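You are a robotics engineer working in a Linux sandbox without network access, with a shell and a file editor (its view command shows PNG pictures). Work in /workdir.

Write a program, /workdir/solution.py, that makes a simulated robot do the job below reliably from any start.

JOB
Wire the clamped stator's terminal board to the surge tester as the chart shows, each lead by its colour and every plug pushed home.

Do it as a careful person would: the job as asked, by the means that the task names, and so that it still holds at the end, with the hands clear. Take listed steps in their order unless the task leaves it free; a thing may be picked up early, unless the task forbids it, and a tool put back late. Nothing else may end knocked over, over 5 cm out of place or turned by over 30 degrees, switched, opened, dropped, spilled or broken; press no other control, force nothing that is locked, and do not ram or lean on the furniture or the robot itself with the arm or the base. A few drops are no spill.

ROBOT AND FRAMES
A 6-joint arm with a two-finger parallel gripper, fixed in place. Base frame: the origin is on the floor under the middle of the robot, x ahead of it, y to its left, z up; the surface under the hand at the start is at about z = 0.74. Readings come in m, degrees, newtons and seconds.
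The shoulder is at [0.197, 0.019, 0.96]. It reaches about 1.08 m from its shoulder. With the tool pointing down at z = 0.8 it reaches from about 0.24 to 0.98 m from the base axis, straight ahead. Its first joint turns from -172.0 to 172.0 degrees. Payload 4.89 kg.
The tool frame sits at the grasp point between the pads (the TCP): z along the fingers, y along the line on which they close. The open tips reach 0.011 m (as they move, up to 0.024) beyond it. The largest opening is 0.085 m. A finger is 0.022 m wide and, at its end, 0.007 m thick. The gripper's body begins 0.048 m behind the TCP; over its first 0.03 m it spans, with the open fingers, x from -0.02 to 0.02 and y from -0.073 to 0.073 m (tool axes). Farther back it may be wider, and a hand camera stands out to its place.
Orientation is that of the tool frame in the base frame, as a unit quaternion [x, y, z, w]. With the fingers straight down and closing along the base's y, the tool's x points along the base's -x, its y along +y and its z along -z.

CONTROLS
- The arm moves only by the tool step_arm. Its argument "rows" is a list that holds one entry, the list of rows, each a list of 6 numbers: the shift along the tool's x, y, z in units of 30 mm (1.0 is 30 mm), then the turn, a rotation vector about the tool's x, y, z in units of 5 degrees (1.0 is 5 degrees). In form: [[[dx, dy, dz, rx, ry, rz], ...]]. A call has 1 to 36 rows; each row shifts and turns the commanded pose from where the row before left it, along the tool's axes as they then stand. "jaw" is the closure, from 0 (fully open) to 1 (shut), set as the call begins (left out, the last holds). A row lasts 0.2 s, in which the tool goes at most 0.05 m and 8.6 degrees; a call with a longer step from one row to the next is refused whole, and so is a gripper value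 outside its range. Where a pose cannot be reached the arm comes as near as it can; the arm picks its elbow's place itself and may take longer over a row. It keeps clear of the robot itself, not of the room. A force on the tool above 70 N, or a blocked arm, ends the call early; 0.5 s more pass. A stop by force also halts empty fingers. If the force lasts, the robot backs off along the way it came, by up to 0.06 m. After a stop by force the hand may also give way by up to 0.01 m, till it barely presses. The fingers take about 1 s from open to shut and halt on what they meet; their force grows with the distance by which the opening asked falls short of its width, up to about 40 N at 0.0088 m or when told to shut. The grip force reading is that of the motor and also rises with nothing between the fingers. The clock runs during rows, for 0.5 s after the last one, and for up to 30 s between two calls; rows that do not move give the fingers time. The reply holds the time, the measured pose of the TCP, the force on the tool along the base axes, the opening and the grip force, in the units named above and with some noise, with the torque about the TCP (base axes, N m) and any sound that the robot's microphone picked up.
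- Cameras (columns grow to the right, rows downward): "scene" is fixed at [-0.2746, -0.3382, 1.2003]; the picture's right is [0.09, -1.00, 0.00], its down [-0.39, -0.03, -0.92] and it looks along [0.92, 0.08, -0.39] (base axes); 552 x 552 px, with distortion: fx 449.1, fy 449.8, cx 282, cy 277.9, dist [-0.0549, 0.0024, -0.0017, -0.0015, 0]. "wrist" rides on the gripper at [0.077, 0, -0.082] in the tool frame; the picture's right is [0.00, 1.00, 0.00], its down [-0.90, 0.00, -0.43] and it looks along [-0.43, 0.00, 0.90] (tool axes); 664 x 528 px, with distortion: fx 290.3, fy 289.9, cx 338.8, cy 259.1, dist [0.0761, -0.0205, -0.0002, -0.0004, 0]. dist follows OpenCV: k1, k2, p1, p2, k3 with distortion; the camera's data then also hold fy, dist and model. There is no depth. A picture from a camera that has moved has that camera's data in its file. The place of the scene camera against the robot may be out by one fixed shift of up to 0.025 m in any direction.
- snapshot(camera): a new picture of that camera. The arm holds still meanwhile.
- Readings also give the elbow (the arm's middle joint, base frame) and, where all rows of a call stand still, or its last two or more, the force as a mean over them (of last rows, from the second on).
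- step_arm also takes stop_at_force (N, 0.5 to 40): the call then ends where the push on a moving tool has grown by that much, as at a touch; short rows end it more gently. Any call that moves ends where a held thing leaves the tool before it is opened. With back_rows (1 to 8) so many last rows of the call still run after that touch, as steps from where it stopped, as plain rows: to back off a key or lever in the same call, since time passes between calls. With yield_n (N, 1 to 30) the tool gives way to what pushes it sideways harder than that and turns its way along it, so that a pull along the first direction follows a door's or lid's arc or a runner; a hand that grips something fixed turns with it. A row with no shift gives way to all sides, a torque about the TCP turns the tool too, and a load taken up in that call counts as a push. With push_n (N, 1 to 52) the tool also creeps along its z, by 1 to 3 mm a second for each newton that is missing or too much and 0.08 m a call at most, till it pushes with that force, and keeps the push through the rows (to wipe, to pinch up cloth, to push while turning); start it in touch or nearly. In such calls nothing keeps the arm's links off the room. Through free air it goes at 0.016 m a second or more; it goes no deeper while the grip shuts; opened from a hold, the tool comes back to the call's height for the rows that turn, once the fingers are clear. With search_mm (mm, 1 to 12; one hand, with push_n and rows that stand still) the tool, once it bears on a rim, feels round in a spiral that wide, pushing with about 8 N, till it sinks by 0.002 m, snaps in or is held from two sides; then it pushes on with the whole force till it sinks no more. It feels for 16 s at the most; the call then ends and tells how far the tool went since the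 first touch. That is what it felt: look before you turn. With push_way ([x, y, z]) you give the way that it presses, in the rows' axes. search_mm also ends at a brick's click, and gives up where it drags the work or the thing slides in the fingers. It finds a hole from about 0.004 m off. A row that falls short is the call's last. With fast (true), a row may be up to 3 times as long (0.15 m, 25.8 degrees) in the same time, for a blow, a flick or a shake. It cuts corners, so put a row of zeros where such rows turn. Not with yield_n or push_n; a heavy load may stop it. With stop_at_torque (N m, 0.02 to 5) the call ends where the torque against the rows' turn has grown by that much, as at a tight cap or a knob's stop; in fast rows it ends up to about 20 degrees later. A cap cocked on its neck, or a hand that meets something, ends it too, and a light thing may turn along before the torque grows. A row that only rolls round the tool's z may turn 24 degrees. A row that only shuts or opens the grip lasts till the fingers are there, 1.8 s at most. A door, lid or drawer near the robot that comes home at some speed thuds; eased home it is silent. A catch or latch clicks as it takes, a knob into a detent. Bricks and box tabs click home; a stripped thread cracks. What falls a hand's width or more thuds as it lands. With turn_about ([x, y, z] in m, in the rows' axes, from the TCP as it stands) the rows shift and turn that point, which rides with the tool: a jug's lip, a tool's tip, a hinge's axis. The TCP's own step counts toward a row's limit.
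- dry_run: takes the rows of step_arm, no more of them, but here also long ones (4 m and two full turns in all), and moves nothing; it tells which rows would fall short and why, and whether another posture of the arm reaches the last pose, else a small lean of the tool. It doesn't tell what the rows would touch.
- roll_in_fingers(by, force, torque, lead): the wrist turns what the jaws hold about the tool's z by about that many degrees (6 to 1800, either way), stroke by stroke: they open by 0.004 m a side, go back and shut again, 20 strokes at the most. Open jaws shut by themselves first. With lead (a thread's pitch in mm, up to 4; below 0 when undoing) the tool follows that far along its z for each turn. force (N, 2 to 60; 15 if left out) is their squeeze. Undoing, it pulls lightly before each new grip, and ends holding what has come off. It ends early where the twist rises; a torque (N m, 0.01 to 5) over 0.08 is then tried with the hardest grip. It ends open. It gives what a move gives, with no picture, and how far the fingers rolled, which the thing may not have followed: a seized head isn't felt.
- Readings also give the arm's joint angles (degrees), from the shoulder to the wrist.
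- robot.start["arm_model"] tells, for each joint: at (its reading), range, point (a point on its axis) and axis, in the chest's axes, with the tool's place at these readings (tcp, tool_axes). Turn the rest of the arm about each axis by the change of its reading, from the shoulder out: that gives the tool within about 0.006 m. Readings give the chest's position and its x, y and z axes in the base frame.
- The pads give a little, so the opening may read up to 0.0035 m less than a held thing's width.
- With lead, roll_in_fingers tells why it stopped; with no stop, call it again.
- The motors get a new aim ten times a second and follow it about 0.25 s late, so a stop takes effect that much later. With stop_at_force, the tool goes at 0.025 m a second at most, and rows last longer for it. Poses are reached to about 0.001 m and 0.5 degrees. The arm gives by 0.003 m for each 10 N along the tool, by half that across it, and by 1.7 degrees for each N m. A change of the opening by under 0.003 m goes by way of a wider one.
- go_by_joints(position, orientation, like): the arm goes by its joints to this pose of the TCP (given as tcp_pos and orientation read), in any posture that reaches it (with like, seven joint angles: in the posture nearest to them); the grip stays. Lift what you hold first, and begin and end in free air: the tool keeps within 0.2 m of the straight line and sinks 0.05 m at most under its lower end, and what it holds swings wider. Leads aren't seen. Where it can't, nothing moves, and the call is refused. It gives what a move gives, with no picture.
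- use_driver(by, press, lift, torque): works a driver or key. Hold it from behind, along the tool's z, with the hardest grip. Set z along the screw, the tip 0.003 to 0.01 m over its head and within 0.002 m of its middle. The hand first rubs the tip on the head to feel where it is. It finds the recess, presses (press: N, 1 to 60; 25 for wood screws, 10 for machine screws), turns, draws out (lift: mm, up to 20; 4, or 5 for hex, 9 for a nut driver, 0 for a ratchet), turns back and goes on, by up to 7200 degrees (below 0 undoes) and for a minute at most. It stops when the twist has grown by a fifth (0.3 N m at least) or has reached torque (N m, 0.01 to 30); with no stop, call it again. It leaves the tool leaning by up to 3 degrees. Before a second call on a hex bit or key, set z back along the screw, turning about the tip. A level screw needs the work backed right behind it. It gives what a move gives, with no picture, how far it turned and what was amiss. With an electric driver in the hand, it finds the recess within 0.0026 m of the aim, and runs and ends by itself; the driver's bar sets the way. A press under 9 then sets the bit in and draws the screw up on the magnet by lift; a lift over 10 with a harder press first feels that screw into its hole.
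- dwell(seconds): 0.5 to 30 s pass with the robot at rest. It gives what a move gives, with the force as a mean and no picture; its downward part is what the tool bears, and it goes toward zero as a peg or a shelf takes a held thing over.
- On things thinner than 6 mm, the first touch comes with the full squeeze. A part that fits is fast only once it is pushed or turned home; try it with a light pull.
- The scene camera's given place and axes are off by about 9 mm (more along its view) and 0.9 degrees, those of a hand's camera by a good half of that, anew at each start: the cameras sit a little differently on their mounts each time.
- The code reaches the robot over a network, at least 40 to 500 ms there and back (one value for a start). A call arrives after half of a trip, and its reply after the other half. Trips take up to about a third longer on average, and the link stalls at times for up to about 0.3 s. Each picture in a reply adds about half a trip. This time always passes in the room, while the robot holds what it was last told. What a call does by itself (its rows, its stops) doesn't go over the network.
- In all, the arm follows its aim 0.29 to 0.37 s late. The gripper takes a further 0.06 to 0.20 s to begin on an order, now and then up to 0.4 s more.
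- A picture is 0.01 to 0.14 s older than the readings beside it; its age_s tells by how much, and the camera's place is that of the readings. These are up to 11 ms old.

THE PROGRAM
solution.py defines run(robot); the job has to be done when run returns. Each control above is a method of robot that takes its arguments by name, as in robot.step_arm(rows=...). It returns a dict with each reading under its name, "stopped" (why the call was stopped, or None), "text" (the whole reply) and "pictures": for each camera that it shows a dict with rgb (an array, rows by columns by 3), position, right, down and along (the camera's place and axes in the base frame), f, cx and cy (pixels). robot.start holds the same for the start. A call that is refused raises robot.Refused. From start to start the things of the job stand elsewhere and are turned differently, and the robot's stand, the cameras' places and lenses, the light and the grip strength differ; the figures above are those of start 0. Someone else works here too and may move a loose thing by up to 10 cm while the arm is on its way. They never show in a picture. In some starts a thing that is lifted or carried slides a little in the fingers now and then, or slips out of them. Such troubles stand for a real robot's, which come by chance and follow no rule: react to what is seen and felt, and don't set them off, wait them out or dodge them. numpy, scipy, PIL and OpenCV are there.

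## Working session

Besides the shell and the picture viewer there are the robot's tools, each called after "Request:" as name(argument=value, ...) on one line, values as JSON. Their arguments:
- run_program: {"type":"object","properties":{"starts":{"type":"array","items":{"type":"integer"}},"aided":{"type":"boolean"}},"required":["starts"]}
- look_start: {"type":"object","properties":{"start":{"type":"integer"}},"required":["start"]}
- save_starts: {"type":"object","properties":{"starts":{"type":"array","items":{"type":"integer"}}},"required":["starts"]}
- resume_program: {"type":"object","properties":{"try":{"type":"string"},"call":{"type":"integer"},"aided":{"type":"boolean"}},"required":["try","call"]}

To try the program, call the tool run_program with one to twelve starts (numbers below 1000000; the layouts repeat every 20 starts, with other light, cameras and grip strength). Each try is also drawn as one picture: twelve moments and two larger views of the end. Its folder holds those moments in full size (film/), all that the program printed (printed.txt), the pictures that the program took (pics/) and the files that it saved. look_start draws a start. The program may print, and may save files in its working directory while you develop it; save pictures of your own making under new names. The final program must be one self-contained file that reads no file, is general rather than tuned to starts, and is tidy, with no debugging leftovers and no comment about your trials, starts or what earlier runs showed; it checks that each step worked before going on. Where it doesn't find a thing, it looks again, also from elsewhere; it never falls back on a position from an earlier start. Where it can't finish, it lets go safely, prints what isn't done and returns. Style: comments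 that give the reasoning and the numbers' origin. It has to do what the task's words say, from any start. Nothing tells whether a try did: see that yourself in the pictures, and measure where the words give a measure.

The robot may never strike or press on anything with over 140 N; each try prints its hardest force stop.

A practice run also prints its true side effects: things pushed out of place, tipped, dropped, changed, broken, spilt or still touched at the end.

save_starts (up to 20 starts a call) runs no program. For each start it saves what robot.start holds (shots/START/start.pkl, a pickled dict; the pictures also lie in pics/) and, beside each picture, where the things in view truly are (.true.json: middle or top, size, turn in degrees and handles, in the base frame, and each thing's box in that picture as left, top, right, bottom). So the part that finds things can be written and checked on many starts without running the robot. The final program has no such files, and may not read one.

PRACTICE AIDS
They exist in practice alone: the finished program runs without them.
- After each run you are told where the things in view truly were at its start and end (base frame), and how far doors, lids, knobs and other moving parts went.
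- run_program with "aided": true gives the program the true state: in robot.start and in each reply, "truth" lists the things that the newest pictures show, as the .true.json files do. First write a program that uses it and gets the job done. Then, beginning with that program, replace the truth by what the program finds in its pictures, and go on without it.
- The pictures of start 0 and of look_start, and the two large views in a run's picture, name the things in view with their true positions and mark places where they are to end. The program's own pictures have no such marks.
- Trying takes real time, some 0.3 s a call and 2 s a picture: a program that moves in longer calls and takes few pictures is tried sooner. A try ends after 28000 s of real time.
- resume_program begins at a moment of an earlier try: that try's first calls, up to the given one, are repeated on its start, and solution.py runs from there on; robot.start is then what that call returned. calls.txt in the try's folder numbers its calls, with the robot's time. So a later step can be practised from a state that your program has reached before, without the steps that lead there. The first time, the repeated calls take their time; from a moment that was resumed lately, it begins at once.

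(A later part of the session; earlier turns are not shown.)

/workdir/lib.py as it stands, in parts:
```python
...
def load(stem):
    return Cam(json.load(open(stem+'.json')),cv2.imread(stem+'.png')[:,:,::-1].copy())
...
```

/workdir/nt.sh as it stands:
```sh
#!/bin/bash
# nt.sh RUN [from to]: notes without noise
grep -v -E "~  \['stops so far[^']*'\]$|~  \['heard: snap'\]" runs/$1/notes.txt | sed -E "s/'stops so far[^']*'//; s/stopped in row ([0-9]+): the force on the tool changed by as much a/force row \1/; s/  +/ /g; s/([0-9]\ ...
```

```bash
cd /workdir && ./nt.sh 013_start14 0 345 | grep -v -E " (in|home|held|grip|near) " ; python3 - <<'E'
import json
for l in open('runs/013_start14/log.jsonl'):
    r=json.loads(l)
    if r['call'] in (431,432,433,434,435) : print(r['call'],r['name'],r.get('tcp_pos'),r.get('joint angles'),r.get('kw'))
E
sed -n 430,438p runs/013_start14/calls.txt | cut -c1-400
```

```text
[9 p4 t19.1] survey 48 0.118 [-0.006 -0.000 0.002 -0.003 0.002 0.010] [array([ 0.441, 0.472, 0.780, -0.004]), array([ 0.440, 0.286, 0.780, -0.004 ])]
[17 p8 t46.9] seen yel 1.00 2.0, yel 1.00 4.4, gre 1.00 6.1, gre 1.00 12.4, bla 1.00 7.5, bla 1.00 4.1, []
[19 p9 t55.2] == yellow 7 connect 2 0
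[19 p9 t55.2] == yellow 7 move_plug 2 0
[19 p9 t55.2] == yellow 7 connect 2 0
[19 p9 t55.2] plan -1 45.0 -50.0 [ 0.043 -0.242 0.007]
[38 p13 t105.2] seen yel 1.00 -0.6, gre 1.00 6.1, gre 1.00 9.4, bla 1.00 7.5, bla 1.00 4.1, []
[40 p14 t114.7] == yellow 4 connect 1 0
[40 p14 t114.7] == yellow 4 move_plug 1 0
[40 p14 t114.7] == yellow 4 draw_cable 1 0
[40 p14 t114.7] draw 45 [-0.079 -0.163 0.002 ] [-0.088 0.133 0. ] [-0.106 -0.114 0.002 ] -1 0 0.261
[43 p15 t132.1] cable 0.898 -0.002
[44 p15 t133.9] ~ force row 2 []
[45 p15 t135.0] ~ force row 2 []
[47 p15 t136.9] trouble the fingers closed to 0.0 mm, not on what they were meant for alone
[52 p16 t148.6] seen yel 1.00 -0.2, gre 1.00 9.4, gre 0.97 6.3, bla 1.00 7.5, bla 1.00 4.1, []
[54 p17 t157.3] == yellow 4 connect 1 1
[54 p17 t157.3] == yellow 4 move_plug 1 1
[54 p17 t157.3] == yellow yellow haul 1 1
[54 p17 t157.3] haul yellow 1 [-0.074 0.27 0.022] -30.0
[63 p17 t189.1] ~ ['heard: pop']
[71 p18 t269.7] seen gre 1.00 6.1, gre 1.00 6.4, bla 1.00 7.5, bla 1.00 4.1, []
[71 p18 t269.7] == black 9 connect 2 0
[71 p18 t269.7] plan -1 45.0 -40.0 [ 0.051 -0.422 0.007]
[93 p22 t329.0] seen gre 1.00 3.1, gre 1.00 6.4, bla 0.97 4.9, []
[93 p22 t329.0] == green 11 connect 2 0
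[93 p22 t329.0] plan -1 45.0 -50.0 [ 0.069 -0.299 0.007]
[112 p26 t378.1] seen gre 1.00 4.2, bla 0.97 4.1, []
[112 p26 t378.1] == black 1 connect 1 0
[112 p26 t378.1] plan -1 35.0 -20.0 [ 0.001 -0.356 0.007]
[126 p29 t432.0] ~ force row 7 []
[135 p30 t455.4] seen gre 1.00 0.2, []
[135 p30 t455.4] == green 0 connect 1 0
[135 p30 t455.4] plan -1 40.0 -20.0 [-0.033 -0.279 0.007]
[149 p33 t505.2] ~ force row 6 []
[157 p34 t529.0] seen red 0.97 9.3, red 0.97 6.7, yel 0.97 3.8, yel 0.91 4.6, blu 1.00 7.6, blu 0.97 5.5, whi 1.00 13.7, whi 0.91 4.8, []
[159 p35 t539.0] == yellow 4 connect 2 2
[159 p35 t539.0] plan -1 30.0 50.0 [-0.057 0.295 0.007]
[172 p38 t584.6] ~ force row 6 []
[173 p38 t586.7] ~ force row 8 []
[174 p38 t588.6] ~ force row 7 []
[175 p38 t590.5] ~ force row 7 []
[176 p38 t592.6] ~ force row 7 []
[184 p39 t614.0] seen red 0.97 3.7, red 0.97 12.2, yel 0.85 1.5, blu 0.97 5.5, blu 0.97 10.8, whi 0.97 10.8, whi 0.88 11.0, []
[186 p40 t625.2] == yellow 7 connect 1 0
[186 p40 t625.2] == yellow 7 move_plug 1 0
[186 p40 t625.2] == yellow 7 draw_cable 1 0
[186 p40 t625.2] draw 21 [0.017 0.240 0.002 ] [-0.119 0.005 0. ] [-0.020 0.265 0.002 ] 1 0 0.261
[188 p40 t635.8] trouble a move was refused: it found no way there; nothing moved
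[194 p41 t643.9] seen red 1.00 3.6, red 0.97 12.2, yel 0.94 1.5, blu 0.97 10.8, blu 0.94 5.6, whi 1.00 10.7, whi 0.97 10.5, []
[196 p42 t654.0] == yellow 7 connect 1 1
[196 p42 t654.0] == yellow 7 move_plug 1 1
[196 p42 t654.0] == yellow yellow haul 1 1
[196 p42 t654.0] haul yellow 1 [-0.074 0.27 0.022] 0.0
[198 p42 t665.9] trouble a move was refused: it found no way there; nothing moved
[204 p43 t673.3] seen red 1.00 3.6, red 0.97 12.2, yel 0.76 2.8, blu 0.97 10.8, blu 0.94 5.6, whi 0.97 10.8, whi 0.91 10.8, []
[206 p44 t683.8] == yellow 7 connect 1 2
[206 p44 t683.8] == yellow 7 move_plug 1 2
[206 p44 t683.8] == yellow 7 draw_cable 1 2
[206 p44 t683.8] draw 22 [0.020 0.222 0.002 ] [-0.209 0.004 0. ] [-0.086 0.23 0.002 ] 1 0 0.261
[212 p45 t704.1] cable 0.883 0.008
[214 p45 t708.8] ~ force row 7 []
[224 p46 t741.0] seen red 1.00 9.1, red 1.00 3.6, yel 0.91 1.9, blu 0.97 7.8, blu 0.94 5.6, whi 0.97 10.8, whi 0.94 10.7, []
[226 p47 t751.5] == yellow 7 connect 1 3
[226 p47 t751.5] plan -1 30.0 50.0 [-0.129 0.292 0.006]
[227 p47 t760.2] ~ ['out of reach, approached as far as the arm can: row 29 (row 29: the ar']
[228 p47 t761.1] ~ ['out of reach, approached as far as the arm can: row 1 (row 1: the arm ']
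[228 p47 t761.1] trouble a move was refused: it found no way there; nothing moved
[229 p47 t762.0] ~ ['out of reach, approached as far as the arm can: row 1 (row 1: the arm ']
[231 p48 t768.9] seen red 0.94 9.4, red 0.94 3.9, yel 0.91 2.8, blu 0.97 5.5, blu 0.94 7.9, whi 0.94 10.7, whi 0.94 11.0, []
[233 p49 t779.5] == yellow 7 connect 1 4
[233 p49 t779.5] plan -1 30.0 50.0 [-0.129 0.291 0.006]
[234 p49 t788.6] ~ ['out of reach, approached as far as the arm can: row 29 (row 29: the ar']
[235 p49 t789.5] ~ ['out of reach, approached as far as the arm can: row 1 (row 1: the arm ']
[235 p49 t789.5] trouble a move was refused: it found no way there; nothing moved
[236 p49 t790.5] ~ ['out of reach, approached as far as the arm can: row 1 (row 1: the arm ']
[238 p50 t797.3] seen red 1.00 9.1, red 1.00 3.6, yel 0.94 3.6, blu 0.97 5.5, blu 0.97 7.8, whi 1.00 10.7, whi 0.94 10.7, []
[238 p50 t797.3] == red 3 connect 2 0
[238 p50 t797.3] plan -1 30.0 80.0 [0.058 0.359 0.007]
[239 p50 t811.5] ~ ['out of reach, approached as far as the arm can: row 30 (row 30: the ar']
[240 p50 t812.4] ~ ['out of reach, approached as far as the arm can: row 1 (row 1: the arm ']
[240 p50 t812.4] trouble a move was refused: it found no way there; nothing moved
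[241 p50 t813.4] ~ ['out of reach, approached as far as the arm can: row 1 (row 1: the arm ']
[243 p51 t820.8] seen red 1.00 9.5, red 0.97 4.6, yel 0.94 3.6, blu 0.97 7.8, blu 0.94 5.6, whi 0.94 10.7, whi 0.94 11.0, []
[245 p52 t830.6] == yellow 7 move_plug 1 5
[245 p52 t830.6] move [-0.135 0.277 0.007] [-0.09 0.27 0.007] 2.571 0.016 -1 0 0.261
[246 p52 t840.0] ~ ['out of reach, approached as far as the arm can: row 29 (row 29: the ar']
[247 p52 t840.9] ~ ['out of reach, approached as far as the arm can: row 1 (row 1: the arm ']
[247 p52 t840.9] trouble a move was refused: it found no way there; nothing moved
[248 p52 t841.9] ~ ['out of reach, approached as far as the arm can: row 1 (row 1: the arm ']
[250 p53 t848.8] seen red 0.94 9.8, red 0.94 4.8, yel 0.91 4.1, blu 0.94 5.6, blu 0.94 7.9, whi 0.94 10.7, whi 0.94 11.0, []
[252 p54 t858.8] == yellow 7 connect 1 6
[252 p54 t858.8] plan -1 30.0 50.0 [-0.129 0.291 0.006]
[253 p54 t867.4] ~ ['out of reach, approached as far as the arm can: row 29 (row 29: the ar']
[254 p54 t868.3] ~ ['out of reach, approached as far as the arm can: row 1 (row 1: the arm ']
[254 p54 t868.3] trouble a move was refused: it found no way there; nothing moved
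[255 p54 t869.3] ~ ['out of reach, approached as far as the arm can: row 1 (row 1: the arm ']
[257 p55 t876.1] seen red 0.94 9.8, red 0.94 4.8, yel 0.94 4.9, blu 0.94 5.6, blu 0.94 7.9, whi 0.94 10.7, whi 0.94 11.0, []
[259 p56 t885.1] == red 3 connect 2 1
[259 p56 t885.1] plan -1 30.0 80.0 [0.058 0.359 0.007]
[260 p56 t895.3] ~ ['out of reach, approached as far as the arm can: row 32 (row 32: the ar']
[261 p56 t896.2] ~ ['out of reach, approached as far as the arm can: row 1 (row 1: the arm ']
[261 p56 t896.2] trouble a move was refused: it found no way there; nothing moved
[262 p56 t897.1] ~ ['out of reach, approached as far as the arm can: row 1 (row 1: the arm ']
[264 p57 t904.6] seen red 0.97 5.5, red 0.94 10.2, yel 0.91 5.0, blu 0.97 7.8, blu 0.94 5.6, whi 1.00 10.7, whi 0.94 10.7, []
[266 p58 t914.4] == yellow 7 move_plug 1 7
[266 p58 t914.4] move [-0.135 0.277 0.007] [-0.12 0.21 0.007] -15.315 0.016 -1 0 0.261
[267 p58 t923.8] ~ ['out of reach, approached as far as the arm can: row 29 (row 29: the ar']
[268 p58 t924.7] ~ ['out of reach, approached as far as the arm can: row 1 (row 1: the arm ']
[268 p58 t924.7] trouble a move was refused: it found no way there; nothing moved
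[269 p58 t925.7] ~ ['out of reach, approached as far as the arm can: row 1 (row 1: the arm ']
[271 p59 t932.5] seen red 0.94 10.2, red 0.94 5.7, yel 0.91 5.4, blu 0.97 7.8, blu 0.94 5.6, whi 0.97 10.5, whi 0.97 10.8, []
[273 p60 t942.0] == yellow 7 connect 1 8
[273 p60 t942.0] plan -1 30.0 50.0 [-0.129 0.292 0.006]
[274 p60 t951.1] ~ ['out of reach, approached as far as the arm can: row 29 (row 29: the ar']
[275 p60 t952.0] ~ ['out of reach, approached as far as the arm can: row 1 (row 1: the arm ']
[275 p60 t952.0] trouble a move was refused: it found no way there; nothing moved
[276 p60 t953.0] ~ ['out of reach, approached as far as the arm can: row 1 (row 1: the arm ']
[278 p61 t959.8] seen red 1.00 9.9, red 0.94 5.7, yel 0.91 6.3, blu 0.97 7.8, blu 0.94 5.6, whi 0.94 10.7, whi 0.94 11.0, []
[278 p61 t959.8] == blue 5 connect 2 0
[278 p61 t959.8] plan -1 30.0 50.0 [0.079 0.227 0.007]
[299 p65 t1058.7] seen red 1.00 9.8, red 1.00 4.3, yel 1.00 6.9, blu 0.97 6.4, whi 0.94 13.5, whi 0.94 7.9, []
[301 p66 t1065.7] == red 3 move_plug 2 2
[301 p66 t1065.7] move [0.071 0.347 0.007] [0.03 0.36 0.007] -4.739 -0.016 1 0 0.261
[303 p66 t1078.2] trouble a move was refused: it found no way there; nothing moved
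[309 p67 t1086.3] seen red 0.97 10.3, red 0.94 5.5, yel 1.00 6.9, blu 0.97 6.4, whi 0.94 13.5, whi 0.91 8.0, []
[311 p68 t1093.8] == red 3 connect 2 3
[311 p68 t1093.8] plan -1 30.0 80.0 [0.085 0.353 0.007]
[330 p72 t1157.7] seen red 1.00 3.4, yel 1.00 12.9, blu 0.91 9.7, whi 0.94 10.4, whi 0.94 4.7, []
[332 p73 t1167.6] == red 6 connect 1 0
[332 p73 t1167.6] == red 6 move_plug 1 0
[332 p73 t1167.6] move [0.058 0.292 0.007] [0.06 0.33 0.007] -12.040 0.016 1 0 0.261
431 snapshot None None {'camera': 'wrist'}
432 step_arm [0.2704, 0.6008, 0.9036] [68.1, 47.6, 0.0, 58.5, -62.3, -115.9, 65.7] {}
433 step_arm [0.2538, 0.4062, 1.1306] [41.1, 0.4, 0.0, 89.1, -63.6, -79.3, 31.2] {'stop_at_force': 5}
434 step_arm [0.2538, 0.4064, 1.1306] [41.1, 0.5, 0.0, 89.1, -63.7, -79.3, 31.2] {'stop_at_force': 5}
435 step_arm [0.2538, 0.4064, 1.1306] [41.1, 0.5, 0.0, 89.1, -63.7, -79.3, 31.2] {'stop_at_force': 4}
430 1506.4 s step_arm
431 1506.4 s snapshot
432 1511.5 s step_arm
433 1524.5 s step_arm
434 1525.5 s step_arm
435 1526.6 s step_arm
436 1527.8 s step_arm
437 1529.2 s step_arm
438 1532.1 s step_arm
```

```bash
cd /workdir && python3 - <<'E'
import json
for l in open('runs/013_start14/log.jsonl'):
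    r=json.loads(l)
    if r['call'] in (186,187,188,189,197,198,207,208,209,210,226,227,228,229,238,239,240,279,280,281) or r['name']=='go_by_joints': print(r['call'],r['name'],r.get('tcp_pos'),r.get('joint angles'),r.get('kw'),[e for e in r.get('extra',[]) if 'reach' in e])
E
grep -c . runs/013_start14/calls.txt; grep -n -i -E "joints|refus" runs/013_start14/calls.txt | head -30
for s in 2 4 5 7 9 10 13 16 17 18 19; do python3 - <<E
import json
for l in open('runs/013_start$s/log.jsonl'):
    r=json.loads(l)
    if r['name']=='go_by_joints': print($s,r['call'],prev.get('joint angles'),r.get('joint angles'),round(r['time_s']-prev['time_s'],1))
    if 'tcp_pos' in r: prev=r
    if r['call']==1 and 0: pass
    
E
done 2>&1 | grep -v -E "Traceback|File|NameError|prev" | head -60
```

```text
1 go_by_joints [0.3753, 0.321, 1.1299] [21.8, 0.4, 0.0, 89.3, -63.7, -78.8, -21.0] {'position': [0.37566362073684767, 0.3209108496722811, 1.13], 'orientation': [0.8936221250596922, 0.37447400250082297, 0.22817919025836703, -0.09561891124589127], 'like': [21.81189270848554, 0.445787165023085, 0.0, 89.24188223878167, -63.72986841433528, -78.90702997310404, -21.032299352502225]} []
57 go_by_joints [0.4012, 0.2931, 1.1303] [17.0, -23.9, 0.0, 121.3, 124.0, 79.0, 107.6] {'position': [0.4014782769409286, 0.2932908457521188, 1.13], 'orientation': [0.671701529240803, 0.6982895793012761, 0.24628376473393285, 0.023516510865655395], 'like': [16.996921360727985, -23.928284077274448, 0.0, 121.39056468362789, 124.0447427882134, 78.90702997310404, 107.4014990857237]} []
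73 go_by_joints [0.5089, -0.0284, 1.1299] [-27.4, 0.5, 0.0, 89.3, -63.8, -78.8, -20.9] {'position': [0.5092117018866662, -0.028160913439984395, 1.13], 'orientation': [0.9684341464027781, -0.030439859170316864, 0.24728183551853974, 0.007772572122246519], 'like': [-27.261190024892358, 0.44578716502309773, 0.0, 89.24188223878166, -63.729868414335314, -78.90702997310404, -21.032299352502225]} []
186 snapshot None None {'camera': 'wrist'} []
187 step_arm [0.326, 0.4044, 1.1189] [36.2, 6.0, 0.0, 84.7, -62.8, -81.7, 30.0] {} []
188 step_arm [0.3048, 0.3785, 1.1298] [33.5, 0.6, 0.0, 89.1, -63.7, -78.9, 30.6] {'stop_at_force': 5} []
189 step_arm [0.3049, 0.3786, 1.1299] [33.5, 0.6, 0.0, 89.1, -63.7, -78.9, 30.6] {'stop_at_force': 5} []
197 step_arm [0.3245, 0.4042, 1.119] [36.3, 5.9, 0.0, 84.8, -62.9, -81.7, 29.9] {} []
198 step_arm [0.3035, 0.3779, 1.1298] [33.6, 0.2, 0.0, 89.6, -63.3, -79.0, 30.4] {'stop_at_force': 5} []
207 step_arm [0.3331, 0.4003, 1.1197] [35.1, 6.2, 0.0, 84.4, -63.2, -81.4, 29.9] {} []
208 step_arm [0.3116, 0.3733, 1.1308] [32.6, 0.5, 0.0, 89.1, -63.7, -79.3, 30.6] {'stop_at_force': 5} []
209 go_by_joints [0.312, 0.3729, 1.1299] [32.3, -23.9, 0.0, 121.4, 124.0, 78.8, 107.3] {'position': [0.31175016196386907, 0.3731578989695279, 1.13], 'orientation': [0.5724897463449049, 0.7816948069899998, 0.24721896116802486, -0.009565787673596162], 'like': [32.33741961975539, -23.928284077274466, 0.0, 121.39056468362789, 124.04474278821334, 78.90702997310404, 107.40149908572369]} []
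210 step_arm [0.4629, 0.5966, 0.8372] [40.9, 36.9, 0.0, 91.5, 136.6, 77.4, 122.9] {'jaw': 0.7176470588235294} []
226 snapshot None None {'camera': 'wrist'} []
227 step_arm [0.2369, 0.4467, 1.1145] [48.8, -16.6, 0.0, 117.4, 124.8, 83.5, 78.5] {} ["out of reach, approached as far as the arm can: row 29 (row 29: the arm would meet the robot's body; short by 0.009 m and 8.0 degrees)"]
228 step_arm [0.2369, 0.4467, 1.1154] [48.8, -16.6, 0.0, 117.3, 124.6, 83.5, 78.4] {} ["out of reach, approached as far as the arm can: row 1 (row 1: the arm would meet the robot's body; short by 0.024 m and 0.0 degrees)"]
229 step_arm [0.2369, 0.4467, 1.1153] [48.8, -16.6, 0.0, 117.3, 124.6, 83.5, 78.4] {} ["out of reach, approached as far as the arm can: row 1 (row 1: the arm would meet the robot's body; short by 0.017 m and 0.0 degrees)"]
238 snapshot None None {'camera': 'wrist'} []
239 step_arm [0.2934, 0.414, 1.1331] [40.1, -18.8, 0.0, 117.0, 123.8, 82.4, 88.4] {} ["out of reach, approached as far as the arm can: row 30 (row 30: the arm would meet the robot's body; short by 0.007 m and 5.0 degrees)"]
240 step_arm [0.2933, 0.4137, 1.1343] [40.1, -18.8, 0.0, 116.9, 123.7, 82.3, 88.5] {} ["out of reach, approached as far as the arm can: row 1 (row 1: the arm would meet the robot's body; short by 0.005 m and 0.0 degrees)"]
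279 step_arm [0.3166, 0.3702, 1.1307] [31.8, -23.8, 0.0, 121.1, 123.9, 79.1, 107.6] {} []
280 go_by_joints [0.3176, 0.3693, 1.1301] [31.3, 0.4, 0.0, 89.3, -63.7, -78.7, -21.1] {'position': [0.31726812422500256, 0.36937571797045315, 1.13], 'orientation': [0.8588644112268211, 0.44848991524134874, 0.21930408883103072, -0.11451827660598574], 'like': [31.4856459181356, 0.44578716502309135, 0.0, 89.24188223878167, -63.7298684143353, -78.90702997310404, -21.032299352502235]} []
281 step_arm [0.4874, 0.6136, 0.8133] [60.1, 69.1, 0.0, 40.0, -42.5, -145.1, 56.5] {'stop_at_force': 5, 'jaw': 0.7176470588235294} []
335 go_by_joints [0.3128, 0.3731, 1.1302] [32.3, -23.8, 0.0, 121.3, 124.0, 79.0, 107.7] {'position': [0.31239005545920256, 0.372725452587974, 1.13], 'orientation': [0.5731603313280643, 0.7812032485448905, 0.24722707883302378, -0.009353638142644248], 'like': [32.23908515233174, -23.928284077274466, 0.0, 121.39056468362789, 124.04474278821334, 78.90702997310404, 107.4014990857237]} []
350 go_by_joints [0.3102, 0.3743, 1.1297] [32.4, 0.4, 0.0, 89.4, -63.7, -78.6, -21.1] {'position': [0.31012327887677094, 0.3742501837761254, 1.13], 'orientation': [0.8545146450004192, 0.45672311352174194, 0.21819341116591887, -0.11662055727269502], 'like': [32.58691742233557, 0.44578716502309135, 0.0, 89.24188223878167, -63.7298684143353, -78.90702997310404, -21.032299352502243]} []
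564
1:1 8.2 s go_by_joints
57:57 173.5 s go_by_joints
73:73 283.2 s go_by_joints
209:209 699.1 s go_by_joints
280:280 980.3 s go_by_joints
335:335 1187.2 s go_by_joints
350:350 1235.3 s go_by_joints
```

```bash
cd /workdir && python3 - <<'E'
import pickle,numpy as np,glob,json
np.set_printoptions(precision=3,suppress=True)
for s in range(20):
    try: st=pickle.load(open(f'shots/{s}/start.pkl','rb'))
    except Exception as e: print(s,e); continue
    m=st['arm_model']; b=np.array(m['point'][0])+st['chest position']
    c=np.array(st['pictures']['scene']['position'])
    print(s,b,c,c-b,st['joint angles'][0], np.array(st['tcp_pos'])-b)
E
cat exp7.py | head -60; ls shots
```

```text
0 [ 0.06 -0.    0.96] [-0.275 -0.338  1.2  ] [-0.335 -0.338  0.24 ] -82.2 [ 0.198 -0.458  0.08 ]
1 [0.06 0.   0.96] [0.954 0.696 1.192] [0.894 0.696 0.232] -59.7 [ 0.35  -0.333  0.074]
2 [ 0.06 -0.    0.96] [0.228 1.046 1.299] [0.168 1.046 0.339] 57.8 [0.171 0.523 0.155]
3 [0.06 0.   0.96] [1.094 0.626 1.08 ] [1.034 0.626 0.12 ] -55.3 [ 0.378 -0.31   0.067]
4 [0.06 0.   0.96] [-0.095 -0.625  1.23 ] [-0.155 -0.625  0.27 ] -17.5 [ 0.484 -0.012  0.131]
5 [ 0.06 -0.    0.96] [0.623 0.638 1.194] [0.563 0.638 0.234] -22.0 [ 0.498 -0.056  0.111]
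6 [0.06 0.   0.96] [1.092 0.46  1.262] [1.032 0.46  0.302] -74.7 [ 0.26  -0.443  0.057]
7 [0.06 0.   0.96] [-0.629 -0.561  1.331] [-0.689 -0.561  0.371] 23.7 [0.429 0.335 0.129]
8 [0.06 0.   0.96] [1.04  0.676 1.218] [0.981 0.676 0.258] -45.7 [ 0.39  -0.208  0.055]
9 [0.06 0.   0.96] [0.922 0.636 1.128] [0.863 0.636 0.168] -38.7 [ 0.443 -0.183  0.161]
10 [0.06 0.   0.96] [0.597 0.717 1.273] [0.537 0.717 0.313] -65.1 [ 0.315 -0.362  0.055]
11 [ 0.06 -0.    0.96] [0.734 0.69  1.306] [0.674 0.69  0.346] -69.1 [ 0.327 -0.48   0.155]
12 [0.06 0.   0.96] [0.934 0.611 1.156] [0.874 0.611 0.196] 2.0 [0.48  0.151 0.091]
13 [ 0.06 -0.    0.96] [-0.073  0.908  1.114] [-0.134  0.909  0.154] -18.2 [ 0.556 -0.041  0.121]
14 [0.06 0.   0.96] [0.192 1.242 1.25 ] [0.132 1.242 0.29 ] 19.7 [0.408 0.289 0.108]
15 [0.06 0.   0.96] [1.182 0.571 1.179] [1.122 0.571 0.218] -19.2 [ 0.499 -0.032  0.101]
16 [ 0.06 -0.    0.96] [0.912 0.409 1.22 ] [0.852 0.409 0.259] -66.0 [ 0.338 -0.429  0.131]
17 [ 0.06 -0.    0.96] [-0.37  -0.155  1.482] [-0.43  -0.154  0.522] -101.3 [ 0.011 -0.629  0.055]
18 [ 0.06 -0.    0.96] [0.866 0.663 1.141] [0.806 0.663 0.182] -37.1 [ 0.533 -0.236  0.096]
19 [0.06 0.   0.96] [0.942 0.707 1.164] [0.882 0.707 0.204] -10.5 [0.537 0.036 0.12 ]
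_M=np.array([-0.0018, 0.0059, -0.0045, 0.0065, -0.0071, -0.0015]); _P=[np.array([0.6464, -0.1182, 0.7808, -0.7854]),np.array([0.5148, -0.2498, 0.7807, -0.7856])]
_AM={'at': [2.0, 0.48, 0.0, 103.07, 103.53, 89.85, 2.0], 'range': [[-170.0, 170.0], [-95.0, 112.0], [0.0, 0.0], [2.0, 164.0], [-66.0, 273.0], [-170.0, 170.0], [-175.0, 175.0]], 'point': [[0.06, 0.0, 0.0], [0.0552, 0.1379, 0.0], [0.0552, 0.1379, 0.0], [0.0633, 0.0071, 0.425], [0.4442, 0.0204, 0.3331], [0.4397, 0.1474, 0.3331], [0.5396, 0.1511, 0.2331]], 'axis': [[0.0, 0.0, 1.0], [-0.0349, 0.9994, 0.0], [0.0, 0.0, 0.0], [-0.0349, 0.9994, 0.0], [0.0349, -0.9994, 0.0], [-0.9994, -0.0349, 0.0004], [-0.0004, 0.0026, -1.0]], 'slides': [False, False, False, False, False, False, False], 'tcp': [0.5396, 0.1515, 0.0911], 'tool_axes': [[-1.0, -0.0001, 0.0004], [-0.0001, 1.0, 0.0026], [-0.0004, 0.0026, -1.0]]}
def _restore(cls,robot):
    robot.start.setdefault('arm_model',_AM); J=cls(robot); J.arm.mount=_M; J.bench=Bench(_P); return J
_WANT=['green','black','white','red','yellow','blue','red','yellow','blue','black','white','green']
def run(robot):
    J=_restore(Hands,robot); arm=J.arm; b=J.bench
    held=(np.array([0.0055,0,0.0375]),np.array([0.5,0,0.866]))
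    held=_H; socket=3; yaw=b.yaw+np.radians(50); point=b.sockets[socket]
    def face(): return ((arm.pose[0]+arm.pose[1]@held[0]-point)*1000).round(1)
    for dx,dy in ((0,0),(0.002,0),(0,0.003),(-0.003,0),(0,-0.004),(0.004,0.003)):
        off=heading(yaw)*dx+heading(yaw+np.pi/2)*dy
        J.reach(upright_pose(point+off+UP*(PIN+0.002),held,yaw)); t=arm.reading['time_s']
        arm.send([np.zeros(6)]*2,push_n=8,search_mm=7,push_way=list(held[1]))
        arm.trim()
        note(dx,dy,face(),arm.force,arm.reading['time_s']-t,[l for l in arm.text.split('\n') if 'felt' in l or 'search' in l or 'went' in l],[x['tilt'] for x in arm.reading['truth'] if x['name']=='red plug'])
        arm.go(arm.aim[0]+UP*(0.028-face()[2]/1000),step=0.004,settle=2,stop_at_force=20); note('up',face(),arm.force); arm.trim()
    J.reach(upright_pose(point+UP*(PIN+0.002),held,yaw)); t=arm.reading['time_s']
    arm.send([np.zeros(6)]*2,push_n=22,search_mm=7,push_way=list(held[1])); arm.trim()
    note('full',face(),arm.force,arm.reading['time_s']-t)
    for k in range(12):
        arm.go(arm.aim[0]+UP*0.0012,step=0.002,settle=3); note('pull',face(),arm.force)
_H=[np.array([0.002, 0.0, 0.0383]),np.array([0.4983, -0.0, 0.867])]
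0
1
10
11
12
13
14
15
16
17
18
19
2
3
4
5
6
7
8
9
```

```bash
cd /workdir && ./nt.sh 013_start17 | grep -v -E " (in|home|held|grip|near) "; cat runs/013_start17/printed.txt | tail
```

```text
[9 p4 t19.0] survey 45 0.17 [ 0.003 -0.001 -0.012 -0.007 -0.003 0.008] [array([ 0.422, -0.439, 0.780, -1.577]), array([ 0.236, -0.438, 0.780, -1.577])]
[17 p8 t41.6] seen yel 1.00 4.6, yel 0.91 2.8, gre 1.00 4.7, gre 1.00 5.4, bla 1.00 4.3, bla 1.00 4.0, []
[19 p9 t49.0] == yellow 7 connect 2 0
[19 p9 t49.0] == yellow 7 move_plug 2 0
[19 p9 t49.0] move [ 0.052 -0.229 0.007] [ 0.06 -0.33 0.007] -15.944 0.016 -1 0 0.261
[31 p11 t78.8] seen yel 1.00 3.0, yel 1.00 5.6, gre 1.00 8.4, gre 1.00 7.7, bla 1.00 4.3, bla 1.00 4.0, []
[33 p12 t89.7] == yellow 7 connect 2 1
[33 p12 t89.7] plan -1 35.0 -50.0 [ 0.048 -0.267 0.007]
[52 p16 t154.4] seen yel 0.91 1.2, gre 1.00 5.4, gre 1.00 7.7, bla 1.00 4.3, bla 1.00 4.0, []
[54 p17 t162.3] == yellow 4 connect 1 0
[54 p17 t162.3] == yellow 4 move_plug 1 0
[54 p17 t162.3] move [ 0.012 -0.324 0.007] [ 0.06 -0.27 0.007] -26.228 -0.016 1 3.141 0.523
[64 p18 t197.4] ~ force row 5 []
[68 p19 t206.3] seen yel 0.91 1.1, gre 1.00 5.3, gre 1.00 7.7, bla 1.00 4.3, bla 1.00 4.0, []
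[71 p20 t224.8] == yellow 4 connect 1 1
[71 p20 t224.8] == yellow 4 move_plug 1 1
[71 p20 t224.8] move [ 0.086 -0.269 0.007] [ 0.06 -0.33 0.007] 9.690 -0.016 1 0 0.523
[75 p21 t243.3] trouble there is no room for the hand at the plug
[79 p22 t249.3] seen yel 0.91 5.0, gre 1.00 5.3, gre 1.00 7.7, bla 1.00 4.3, bla 1.00 4.0, ['whi']
[81 p23 t260.2] == black 9 connect 2 0
[81 p23 t260.2] == black 9 connect 2 0
[81 p23 t260.2] == black 9 move_plug 2 0
[81 p23 t260.2] move [ 0.151 -0.395 0.007] [ 0.15 -0.36 0.007] -44.671 -0.016 1 3.141 0.785
[88 p24 t284.1] ~ force row 5 []
[92 p25 t293.8] seen yel 0.91 2.0, gre 1.00 5.3, gre 1.00 13.7, bla 1.00 4.7, bla 1.00 4.5, ['whi']
[95 p26 t313.0] == yellow 4 connect 1 2
[95 p26 t313.0] == yellow 4 draw_cable 1 2
[95 p26 t313.0] draw 21 [ 0.061 -0.226 0.002 ] [-0.049 -0.004 0. ] [ 0.059 -0.242 0.002 ] 1 3.141 0.261
[97 p27 t325.4] cable 0.945 0.0
[99 p27 t330.4] ~ force row 8 []
[108 p28 t353.1] seen yel 1.00 1.9, gre 1.00 7.7, gre 1.00 5.3, bla 1.00 4.8, bla 0.97 4.7, ['whi']
[110 p29 t362.7] == yellow 4 connect 1 3
[110 p29 t362.7] == yellow yellow haul 1 3
[110 p29 t362.7] haul yellow -1 [0.005 0.27 0.022] -10.0
[117 p29 t406.0] ~ ['heard: pop']
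[120 p29 t472.4] ~ force row 6 []
[124 p30 t480.1] seen gre 1.00 7.7, gre 1.00 2.3, bla 1.00 4.7, bla 1.00 4.5, []
[126 p31 t489.5] == green 11 connect 2 0
[126 p31 t489.5] == green 11 move_plug 2 0
[126 p31 t489.5] move [ 0.152 -0.231 0.007] [-0.12 -0.03 0.007] -8.478 0.016 1 3.141 0.261
[140 p33 t549.8] seen gre 1.00 2.5, bla 1.00 4.5, bla 1.00 4.7, []
[143 p34 t567.1] == green 11 connect 1 1
[143 p34 t567.1] == green 11 move_plug 1 1
[143 p34 t567.1] == green 11 draw_cable 1 1
[143 p34 t567.1] draw 45 [-0.070 -0.208 0.002 ] [-0.102 0.183 0. ] [-0.107 -0.127 0.002 ] 1 3.141 0.261
[145 p35 t582.1] cable 0.927 -0.001
[147 p35 t587.1] ~ force row 8 []
[155 p36 t607.9] seen gre 1.00 3.7, gre 0.91 1.6, ['whi', 'whi', 'whi']
[157 p37 t618.3] == green 0 connect 2 2
[157 p37 t618.3] plan -1 30.0 -30.0 [-0.084 0.033 0.007]
[178 p41 t697.7] seen red 0.82 10.4, red 0.82 4.0, yel 0.97 7.8, yel 0.88 4.6, blu 0.97 7.9, blu 0.94 8.6, gre 1.00 -1.6, []
[180 p42 t710.9] == green 11 connect 1 0
[180 p42 t710.9] == green 11 move_plug 1 0
[180 p42 t710.9] == green 11 draw_cable 1 0
[180 p42 t710.9] == green green haul 1 0
[180 p42 t710.9] haul green -1 [0.005 0.27 0.022] 0.0
[186 p42 t744.8] ~ ['heard: pop']
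[189 p42 t803.3] ~ force row 7 []
[193 p43 t811.1] seen bla 1.00 4.0, bla 1.00 4.8, []
[195 p44 t821.1] == black 9 connect 2 1
[195 p44 t821.1] plan -1 30.0 -50.0 [ 0.168 -0.372 0.007]
[214 p48 t889.1] seen bla 1.00 1.2, ['whi']
[214 p48 t889.1] == black 1 connect 1 0
[214 p48 t889.1] plan -1 30.0 -40.0 [ 0.065 -0.381 0.007]
[235 p52 t968.0] seen red 1.00 12.5, red 1.00 6.1, yel 0.91 11.1, yel 0.85 10.8, blu 0.91 11.2, blu 0.88 2.9, gre 0.97 3.2, gre 0.91 6.9, whi 1.00 7.3, whi 0.97 4.7, []
[237 p53 t978.4] == blue 5 connect 2 0
[237 p53 t978.4] == blue 5 move_plug 2 0
[237 p53 t978.4] == blue 5 draw_cable 2 0
[237 p53 t978.4] == blue blue haul 2 0
[237 p53 t978.4] == blue 5 connect 2 0
[237 p53 t978.4] == blue 5 move_plug 2 0
[237 p53 t978.4] == blue 5 draw_cable 2 0
[237 p53 t978.4] draw 33 [-0.178 0.310 0.002 ] [0.006 0.079 0. ] [-0.035 0.285 0.002 ] 1 0 0.261
[242 p54 t1014.8] cable 0.897 -0.001
[244 p54 t1019.8] ~ force row 8 []
[252 p55 t1034.3] seen red 1.00 9.1, red 1.00 9.5, yel 0.91 7.4, yel 0.91 11.1, blu 1.00 11.3, blu 1.00 8.8, gre 0.91 4.9, gre 0.88 3.7, whi 1.00 4.6, whi 1.00 4.3, []
[254 p56 t1045.0] == green 0 connect 2 1
[254 p56 t1045.0] == green 0 connect 2 1
[254 p56 t1045.0] plan -1 30.0 -30.0 [0.127 0.413 0.007]
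[276 p60 t1130.0] seen red 1.00 9.5, red 1.00 9.1, yel 1.00 3.9, yel 0.97 7.8, blu 0.97 8.5, blu 1.00 8.8, gre 0.91 0.6, whi 1.00 4.6, whi 1.00 4.3, []
[278 p61 t1139.3] == green 11 connect 1 0
[278 p61 t1139.3] == green 11 move_plug 1 0
[278 p61 t1139.3] move [-0.005 0.261 0.007] [0.06 0.27 0.007] -91.679 -0.016 1 3.141 0.261
[288 p62 t1178.9] ~ force row 5 []
[292 p63 t1187.9] seen red 1.00 9.1, red 1.00 9.5, yel 0.97 7.8, yel 0.85 4.6, blu 1.00 8.4, blu 0.94 9.2, gre 1.00 1.0, whi 1.00 4.6, whi 1.00 4.3, []
[294 p64 t1197.7] == green 11 connect 1 1
[294 p64 t1197.7] plan -1 30.0 20.0 [0.073 0.268 0.007]
[309 p67 t1285.3] ~ force row 9 []
[316 p68 t1305.2] seen red 1.00 9.5, red 1.00 9.1, yel 1.00 3.8, yel 1.00 7.7, blu 1.00 8.4, blu 0.94 9.2, whi 0.97 4.7, whi 1.00 4.3, []
[318 p69 t1313.4] == yellow 4 connect 2 4
[318 p69 t1313.4] plan 1 30.0 10.0 [0.015 0.208 0.007]
[340 p73 t1396.3] seen red 1.00 9.5, red 1.00 9.1, yel 0.97 1.8, blu 1.00 8.4, blu 0.88 6.5, whi 1.00 4.6, whi 0.97 4.4, []
[340 p73 t1396.3] == yellow 7 connect 1 0
[340 p73 t1396.3] plan -1 30.0 50.0 [0.017 0.419 0.007]
[355 p76 t1443.6] ~ force row 5 []
[356 p76 t1445.7] ~ force row 7 []
[357 p76 t1447.8] ~ force row 7 []
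[358 p76 t1449.9] ~ force row 7 []
[359 p76 t1452.0] ~ force row 7 []
[360 p76 t1454.1] ~ force row 7 []
[361 p76 t1456.2] ~ force row 7 []
[362 p76 t1458.4] ~ force row 7 []
[363 p76 t1460.6] ~ force row 7 []
[364 p76 t1462.9] ~ force row 8 []
[365 p76 t1465.2] ~ force row 8 []
[366 p76 t1467.3] ~ force row 7 []
[367 p76 t1469.5] ~ force row 7 []
[368 p76 t1471.8] ~ force row 8 []
[369 p76 t1474.0] ~ force row 8 []
[370 p76 t1476.4] ~ force row 8 []
[371 p76 t1478.6] ~ force row 8 []
[372 p76 t1481.1] ~ force row 9 []
[380 p78 t1499.1] ~ force row 8 []
[388 p79 t1520.7] seen red 1.00 6.5, red 1.00 6.1, blu 1.00 5.4, blu 1.00 2.8, whi 0.97 4.7, whi 0.97 4.4, []
[390 p80 t1527.0] == blue 5 connect 2 1
[390 p80 t1527.0] plan 1 30.0 80.0 [-0.028 0.235 0.007]
[406 p83 t1588.9] ~ force row 8 []
[413 p84 t1607.6] seen red 1.00 3.5, red 1.00 3.1, blu 1.00 0.4, whi 1.00 4.6, whi 1.00 4.3, []
[413 p84 t1607.6] == blue 8 connect 1 0
[413 p84 t1607.6] plan -1 40.0 10.0 [0.006 0.3 0.007]
[435 p88 t1710.7] seen red 1.00 3.5, red 1.00 3.1, whi 1.00 4.3, whi 0.97 4.7, []
[435 p88 t1710.7] == red 3 connect 2 0
[435 p88 t1710.7] plan -1 30.0 80.0 [0.130 0.312 0.007]
[447 p91 t1740.3] ~ force row 7 []
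[448 p91 t1742.6] ~ force row 8 []
[449 p91 t1744.4] ~ force row 6 []
[450 p91 t1746.8] ~ force row 9 []
[457 p92 t1765.8] seen red 1.00 1.0, whi 1.00 4.6, whi 0.94 4.6, []
[457 p92 t1765.8] == red 6 connect 1 0
[457 p92 t1765.8] plan -1 30.0 -20.0 [0.071 0.360 0.007]
[470 p95 t1819.9] ~ force row 8 []
[477 p96 t1839.4] seen whi 0.97 4.7, whi 0.97 4.4, []
[477 p96 t1839.4] == white 2 connect 2 0
[477 p96 t1839.4] plan 1 35.0 70.0 [0.161 0.430 0.007]
[498 p99 t1902.9] end
Trying again: there is no room for the hand at the plug
DEV TIME LIMIT
```

```bash
cd /workdir && ./nt.sh 013_start16 | grep -v -E " (in|home|grip|near) |~ force row" | cut -c1-150
```

```text
[11 p5 t19.7] survey 47 0.069 [ 0.003 -0.006 -0.001 -0.004 0.005 0.001] [array([ 0.504, -0.331, 0.780, -0.788]), array([ 0.372, -0.462, 0.780, -0.788 
[19 p9 t43.0] seen yel 0.91 8.0, yel 0.94 2.5, gre 1.00 8.4, gre 0.97 5.0, bla 1.00 10.1, bla 0.97 9.9, []
[19 p9 t43.0] == yellow 7 connect 2 0
[19 p9 t43.0] plan -1 30.0 -50.0 [ 0.057 -0.214 0.007]
[28 p12 t66.4] held [ 0.004 -0. 0.037] [0.497 0. 0.867] -3.437 -0.4 -0.4
[39 p13 t92.8] seen yel 1.00 3.1, gre 1.00 2.4, gre 0.97 5.0, bla 1.00 6.7, bla 1.00 7.1, []
[41 p14 t99.9] == green 11 connect 2 0
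[41 p14 t99.9] == green 11 move_plug 2 0
[41 p14 t99.9] move [ 0.156 -0.243 0.007] [ 0.12 -0.33 0.007] 5.552 -0.016 1 0 0.0
[53 p15 t135.8] lean 35.0 -60.0 [-0.300 -0.219 0.105]
[55 p16 t137.1] trouble the fingers closed to 16.3 mm, not on what they were meant for alone
[59 p17 t142.4] seen yel 0.97 0.3, gre 1.00 3.2, gre 1.00 4.2, bla 1.00 9.7, bla 1.00 7.1, []
[59 p17 t142.4] == yellow 4 connect 1 0
[59 p17 t142.4] plan -1 30.0 -50.0 [ 0.077 -0.268 0.007]
[70 p20 t205.7] held [ 0.003 -0. 0.039] [ 0.497 -0. 0.867] 2.291 -0.7 -0.6
[80 p21 t231.0] seen gre 1.00 3.2, gre 1.00 3.7, bla 1.00 9.7, bla 0.97 7.2, []
[82 p22 t237.0] == green 11 connect 2 1
[82 p22 t237.0] plan -1 30.0 -50.0 [ 0.171 -0.281 0.007]
[91 p25 t272.8] held [0.003 0. 0.038 ] [0.497 0. 0.867] -1.145 -0.3 -0.4
[101 p26 t299.6] seen gre 0.97 1.0, bla 1.00 13.1, bla 0.97 3.9, []
[101 p26 t299.6] == green 0 connect 1 0
[101 p26 t299.6] plan -1 30.0 -50.0 [ 0.106 -0.335 0.006]
[111 p29 t323.2] held [ 0.004 -0. 0.037] [ 0.495 -0. 0.868] 1.145 3.5 -0.4
[122 p30 t351.9] seen bla 1.00 2.3, ['bla', 'bla']
[124 p31 t357.7] == black 9 connect 1 0
[124 p31 t357.7] == black 9 move_plug 1 0
[124 p31 t357.7] move [ 0.001 -0.234 0.007] [-0.03 -0.27 0.007] 3.425 -0.016 -1 0 0.261
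[134 p32 t383.7] lean 30.0 -50.0 [-0.478 1.044 0.755]
[140 p35 t406.6] held [ 0.004 -0. 0.038] [ 0.503 -0. 0.864] -6.302 -0.3 -0.5
[180 p46 t529.8] seen bla 0.82 -1.5, []
[182 p47 t537.3] trouble no loose black plug was seen
[203 p57 t621.7] seen red 0.97 3.1, bla 0.94 -1.7, ['blu']
[205 p58 t631.8] == black 1 connect 1 1
[205 p58 t631.8] == black 1 move_plug 1 1
[205 p58 t631.8] == black 1 draw_cable 1 1
[205 p58 t631.8] == black black haul 1 1
[205 p58 t631.8] haul black -1 [0.005 0.27 0.022] 0.0
[211 p58 t663.0] ~ ['heard: pop']
[217 p58 t734.3] ~ ['heard: thud']
[218 p59 t734.3] seen red 1.00 6.0, red 0.97 5.5, blu 1.00 2.0, blu 0.97 4.6, whi 1.00 4.2, whi 1.00 4.6, bla 1.00 3.5, bla 0.97 5.9, []
[220 p60 t745.5] == blue 5 connect 2 0
[220 p60 t745.5] == blue 5 move_plug 2 0
[220 p60 t745.5] move [0.175 0.202 0.007] [0.12 0.24 0.007] 2.831 -0.016 1 3.141 0.261
[234 p62 t789.4] seen red 1.00 6.0, red 0.97 5.5, blu 1.00 7.8, blu 0.94 5.9, whi 1.00 4.6, whi 0.94 4.5, bla 1.00 3.5, bla 0.91 6.2, []
[236 p63 t798.2] == black 1 connect 2 2
[236 p63 t798.2] plan -1 45.0 70.0 [-0.084 0.283 0.007]
[247 p66 t855.0] held [0.009 0. 0.035] [0.709 0. 0.704] 0.0 0.7 -0.4
[281 p78 t973.8] == black black haul 0 0
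[281 p78 t973.8] haul black -1 [0.005 0.27 0.022] 10.0
[285 p78 t995.6] trouble the fingers did not get down beside the plug
[317 p90 t1099.5] seen red 0.94 3.3, blu 1.00 2.6, blu 1.00 4.9, bla 0.79 -0.1, []
[319 p91 t1108.0] trouble no loose black plug was seen
[348 p103 t1208.8] == black black haul 0 2
[348 p103 t1208.8] haul black -1 [0.005 0.27 0.022] 10.0
[354 p103 t1240.9] ~ ['heard: pop']
[361 p104 t1306.1] seen red 0.97 6.1, red 0.97 8.5, blu 1.00 4.9, blu 1.00 2.6, whi 1.00 4.2, whi 1.00 4.6, bla 0.85 4.5, []
[363 p105 t1314.8] == blue 5 connect 2 1
[363 p105 t1314.8] == blue 5 move_plug 2 1
[363 p105 t1314.8] move [0.136 0.220 0.007] [0.12 0.3 0.007] -0.669 0.016 1 3.141 0.261
[378 p107 t1357.4] seen red 0.97 8.5, red 0.97 9.1, blu 1.00 3.3, blu 0.91 6.8, whi 1.00 4.6, whi 0.94 4.5, ['bla']
[380 p108 t1366.3] == blue 5 connect 2 2
[380 p108 t1366.3] plan -1 30.0 50.0 [0.156 0.247 0.007]
[392 p111 t1439.4] held [0.004 0. 0.038 ] [0.499 0. 0.866] 1.145 -0.7 -0.5
[402 p112 t1466.6] seen red 0.97 5.5, red 0.97 3.1, blu 0.88 1.0, whi 1.00 4.6, whi 1.00 4.2, bla 0.94 7.0, ['bla']
[404 p113 t1478.2] == blue 8 connect 1 0
[404 p113 t1478.2] plan -1 30.0 20.0 [0.098 0.295 0.006]
[413 p116 t1502.1] held [ 0.003 -0. 0.038] [0.497 0. 0.867] 0.573 3.8 -2.0
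[424 p117 t1531.8] seen red 1.00 8.3, red 0.97 6.1, whi 1.00 4.6, whi 1.00 4.2, bla 0.94 4.0, []
[426 p118 t1540.5] == black 1 connect 1 3
[426 p118 t1540.5] plan -1 30.0 10.0 [0.055 0.250 0.007]
[431 p119 t1554.5] trouble the fingers did not get down beside the plug
[435 p120 t1566.1] seen red 0.97 8.5, red 0.97 6.1, whi 1.00 4.6, whi 0.94 4.5, bla 0.94 4.9, []
[435 p120 t1566.1] == white 2 connect 2 0
[435 p120 t1566.1] plan -1 30.0 10.0 [0.073 0.423 0.007]
[444 p123 t1590.5] held [ 0.004 -0. 0.037 ] [0.500 0. 0.865] -1.718 0.0 -0.7
[454 p124 t1618.1] seen red 0.97 11.5, red 0.97 9.1, whi 1.00 1.3, bla 0.85 7.9, []
[454 p124 t1618.1] == white 10 connect 1 0
[454 p124 t1618.1] plan -1 40.0 -50.0 [-0.002 0.393 0.007]
[463 p127 t1662.8] held [0.008 0. 0.037] [0.646 0. 0.763] 0.0 0.3 -0.3
[473 p128 t1689.9] seen red 0.97 8.5, red 0.94 6.2, bla 0.97 4.3, []
[475 p129 t1695.7] == black 1 connect 2 4
[475 p129 t1695.7] == black 1 move_plug 2 4
[475 p129 t1695.7] move [0.039 0.250 0.007] [0.12 0.24 0.007] -1.336 0.016 -1 0 0.261
[489 p131 t1728.7] seen red 0.97 8.5, red 1.00 5.9, bla 0.91 5.4, bla 0.94 7.0, []
[491 p132 t1734.2] == black 1 connect 2 5
[491 p132 t1734.2] plan -1 30.0 10.0 [0.133 0.243 0.007]
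[501 p135 t1775.4] held [ 0.005 -0. 0.037] [ 0.499 -0. 0.866] -2.864 -0.7 -0.8
[512 p136 t1804.7] seen red 0.97 5.5, red 0.94 9.2, bla 0.94 0.5, []
[512 p136 t1804.7] == black 9 connect 1 0
[512 p136 t1804.7] plan 1 30.0 -50.0 [0.003 0.261 0.007]
[519 p137 t1826.5] trouble the fingers did not get down beside the plug
[522 p138 t1834.0] seen red 0.97 5.5, red 0.97 9.1, bla 0.97 0.7, []
[524 p139 t1840.5] == black 9 connect 1 1
[524 p139 t1840.5] plan 1 30.0 -50.0 [0.035 0.251 0.007]
[533 p142 t1883.8] held [ 0.004 -0. 0.036] [ 0.5 -0. 0.866] -1.718 -0.4 -0.7
[540 p142 t1900.9] end
```

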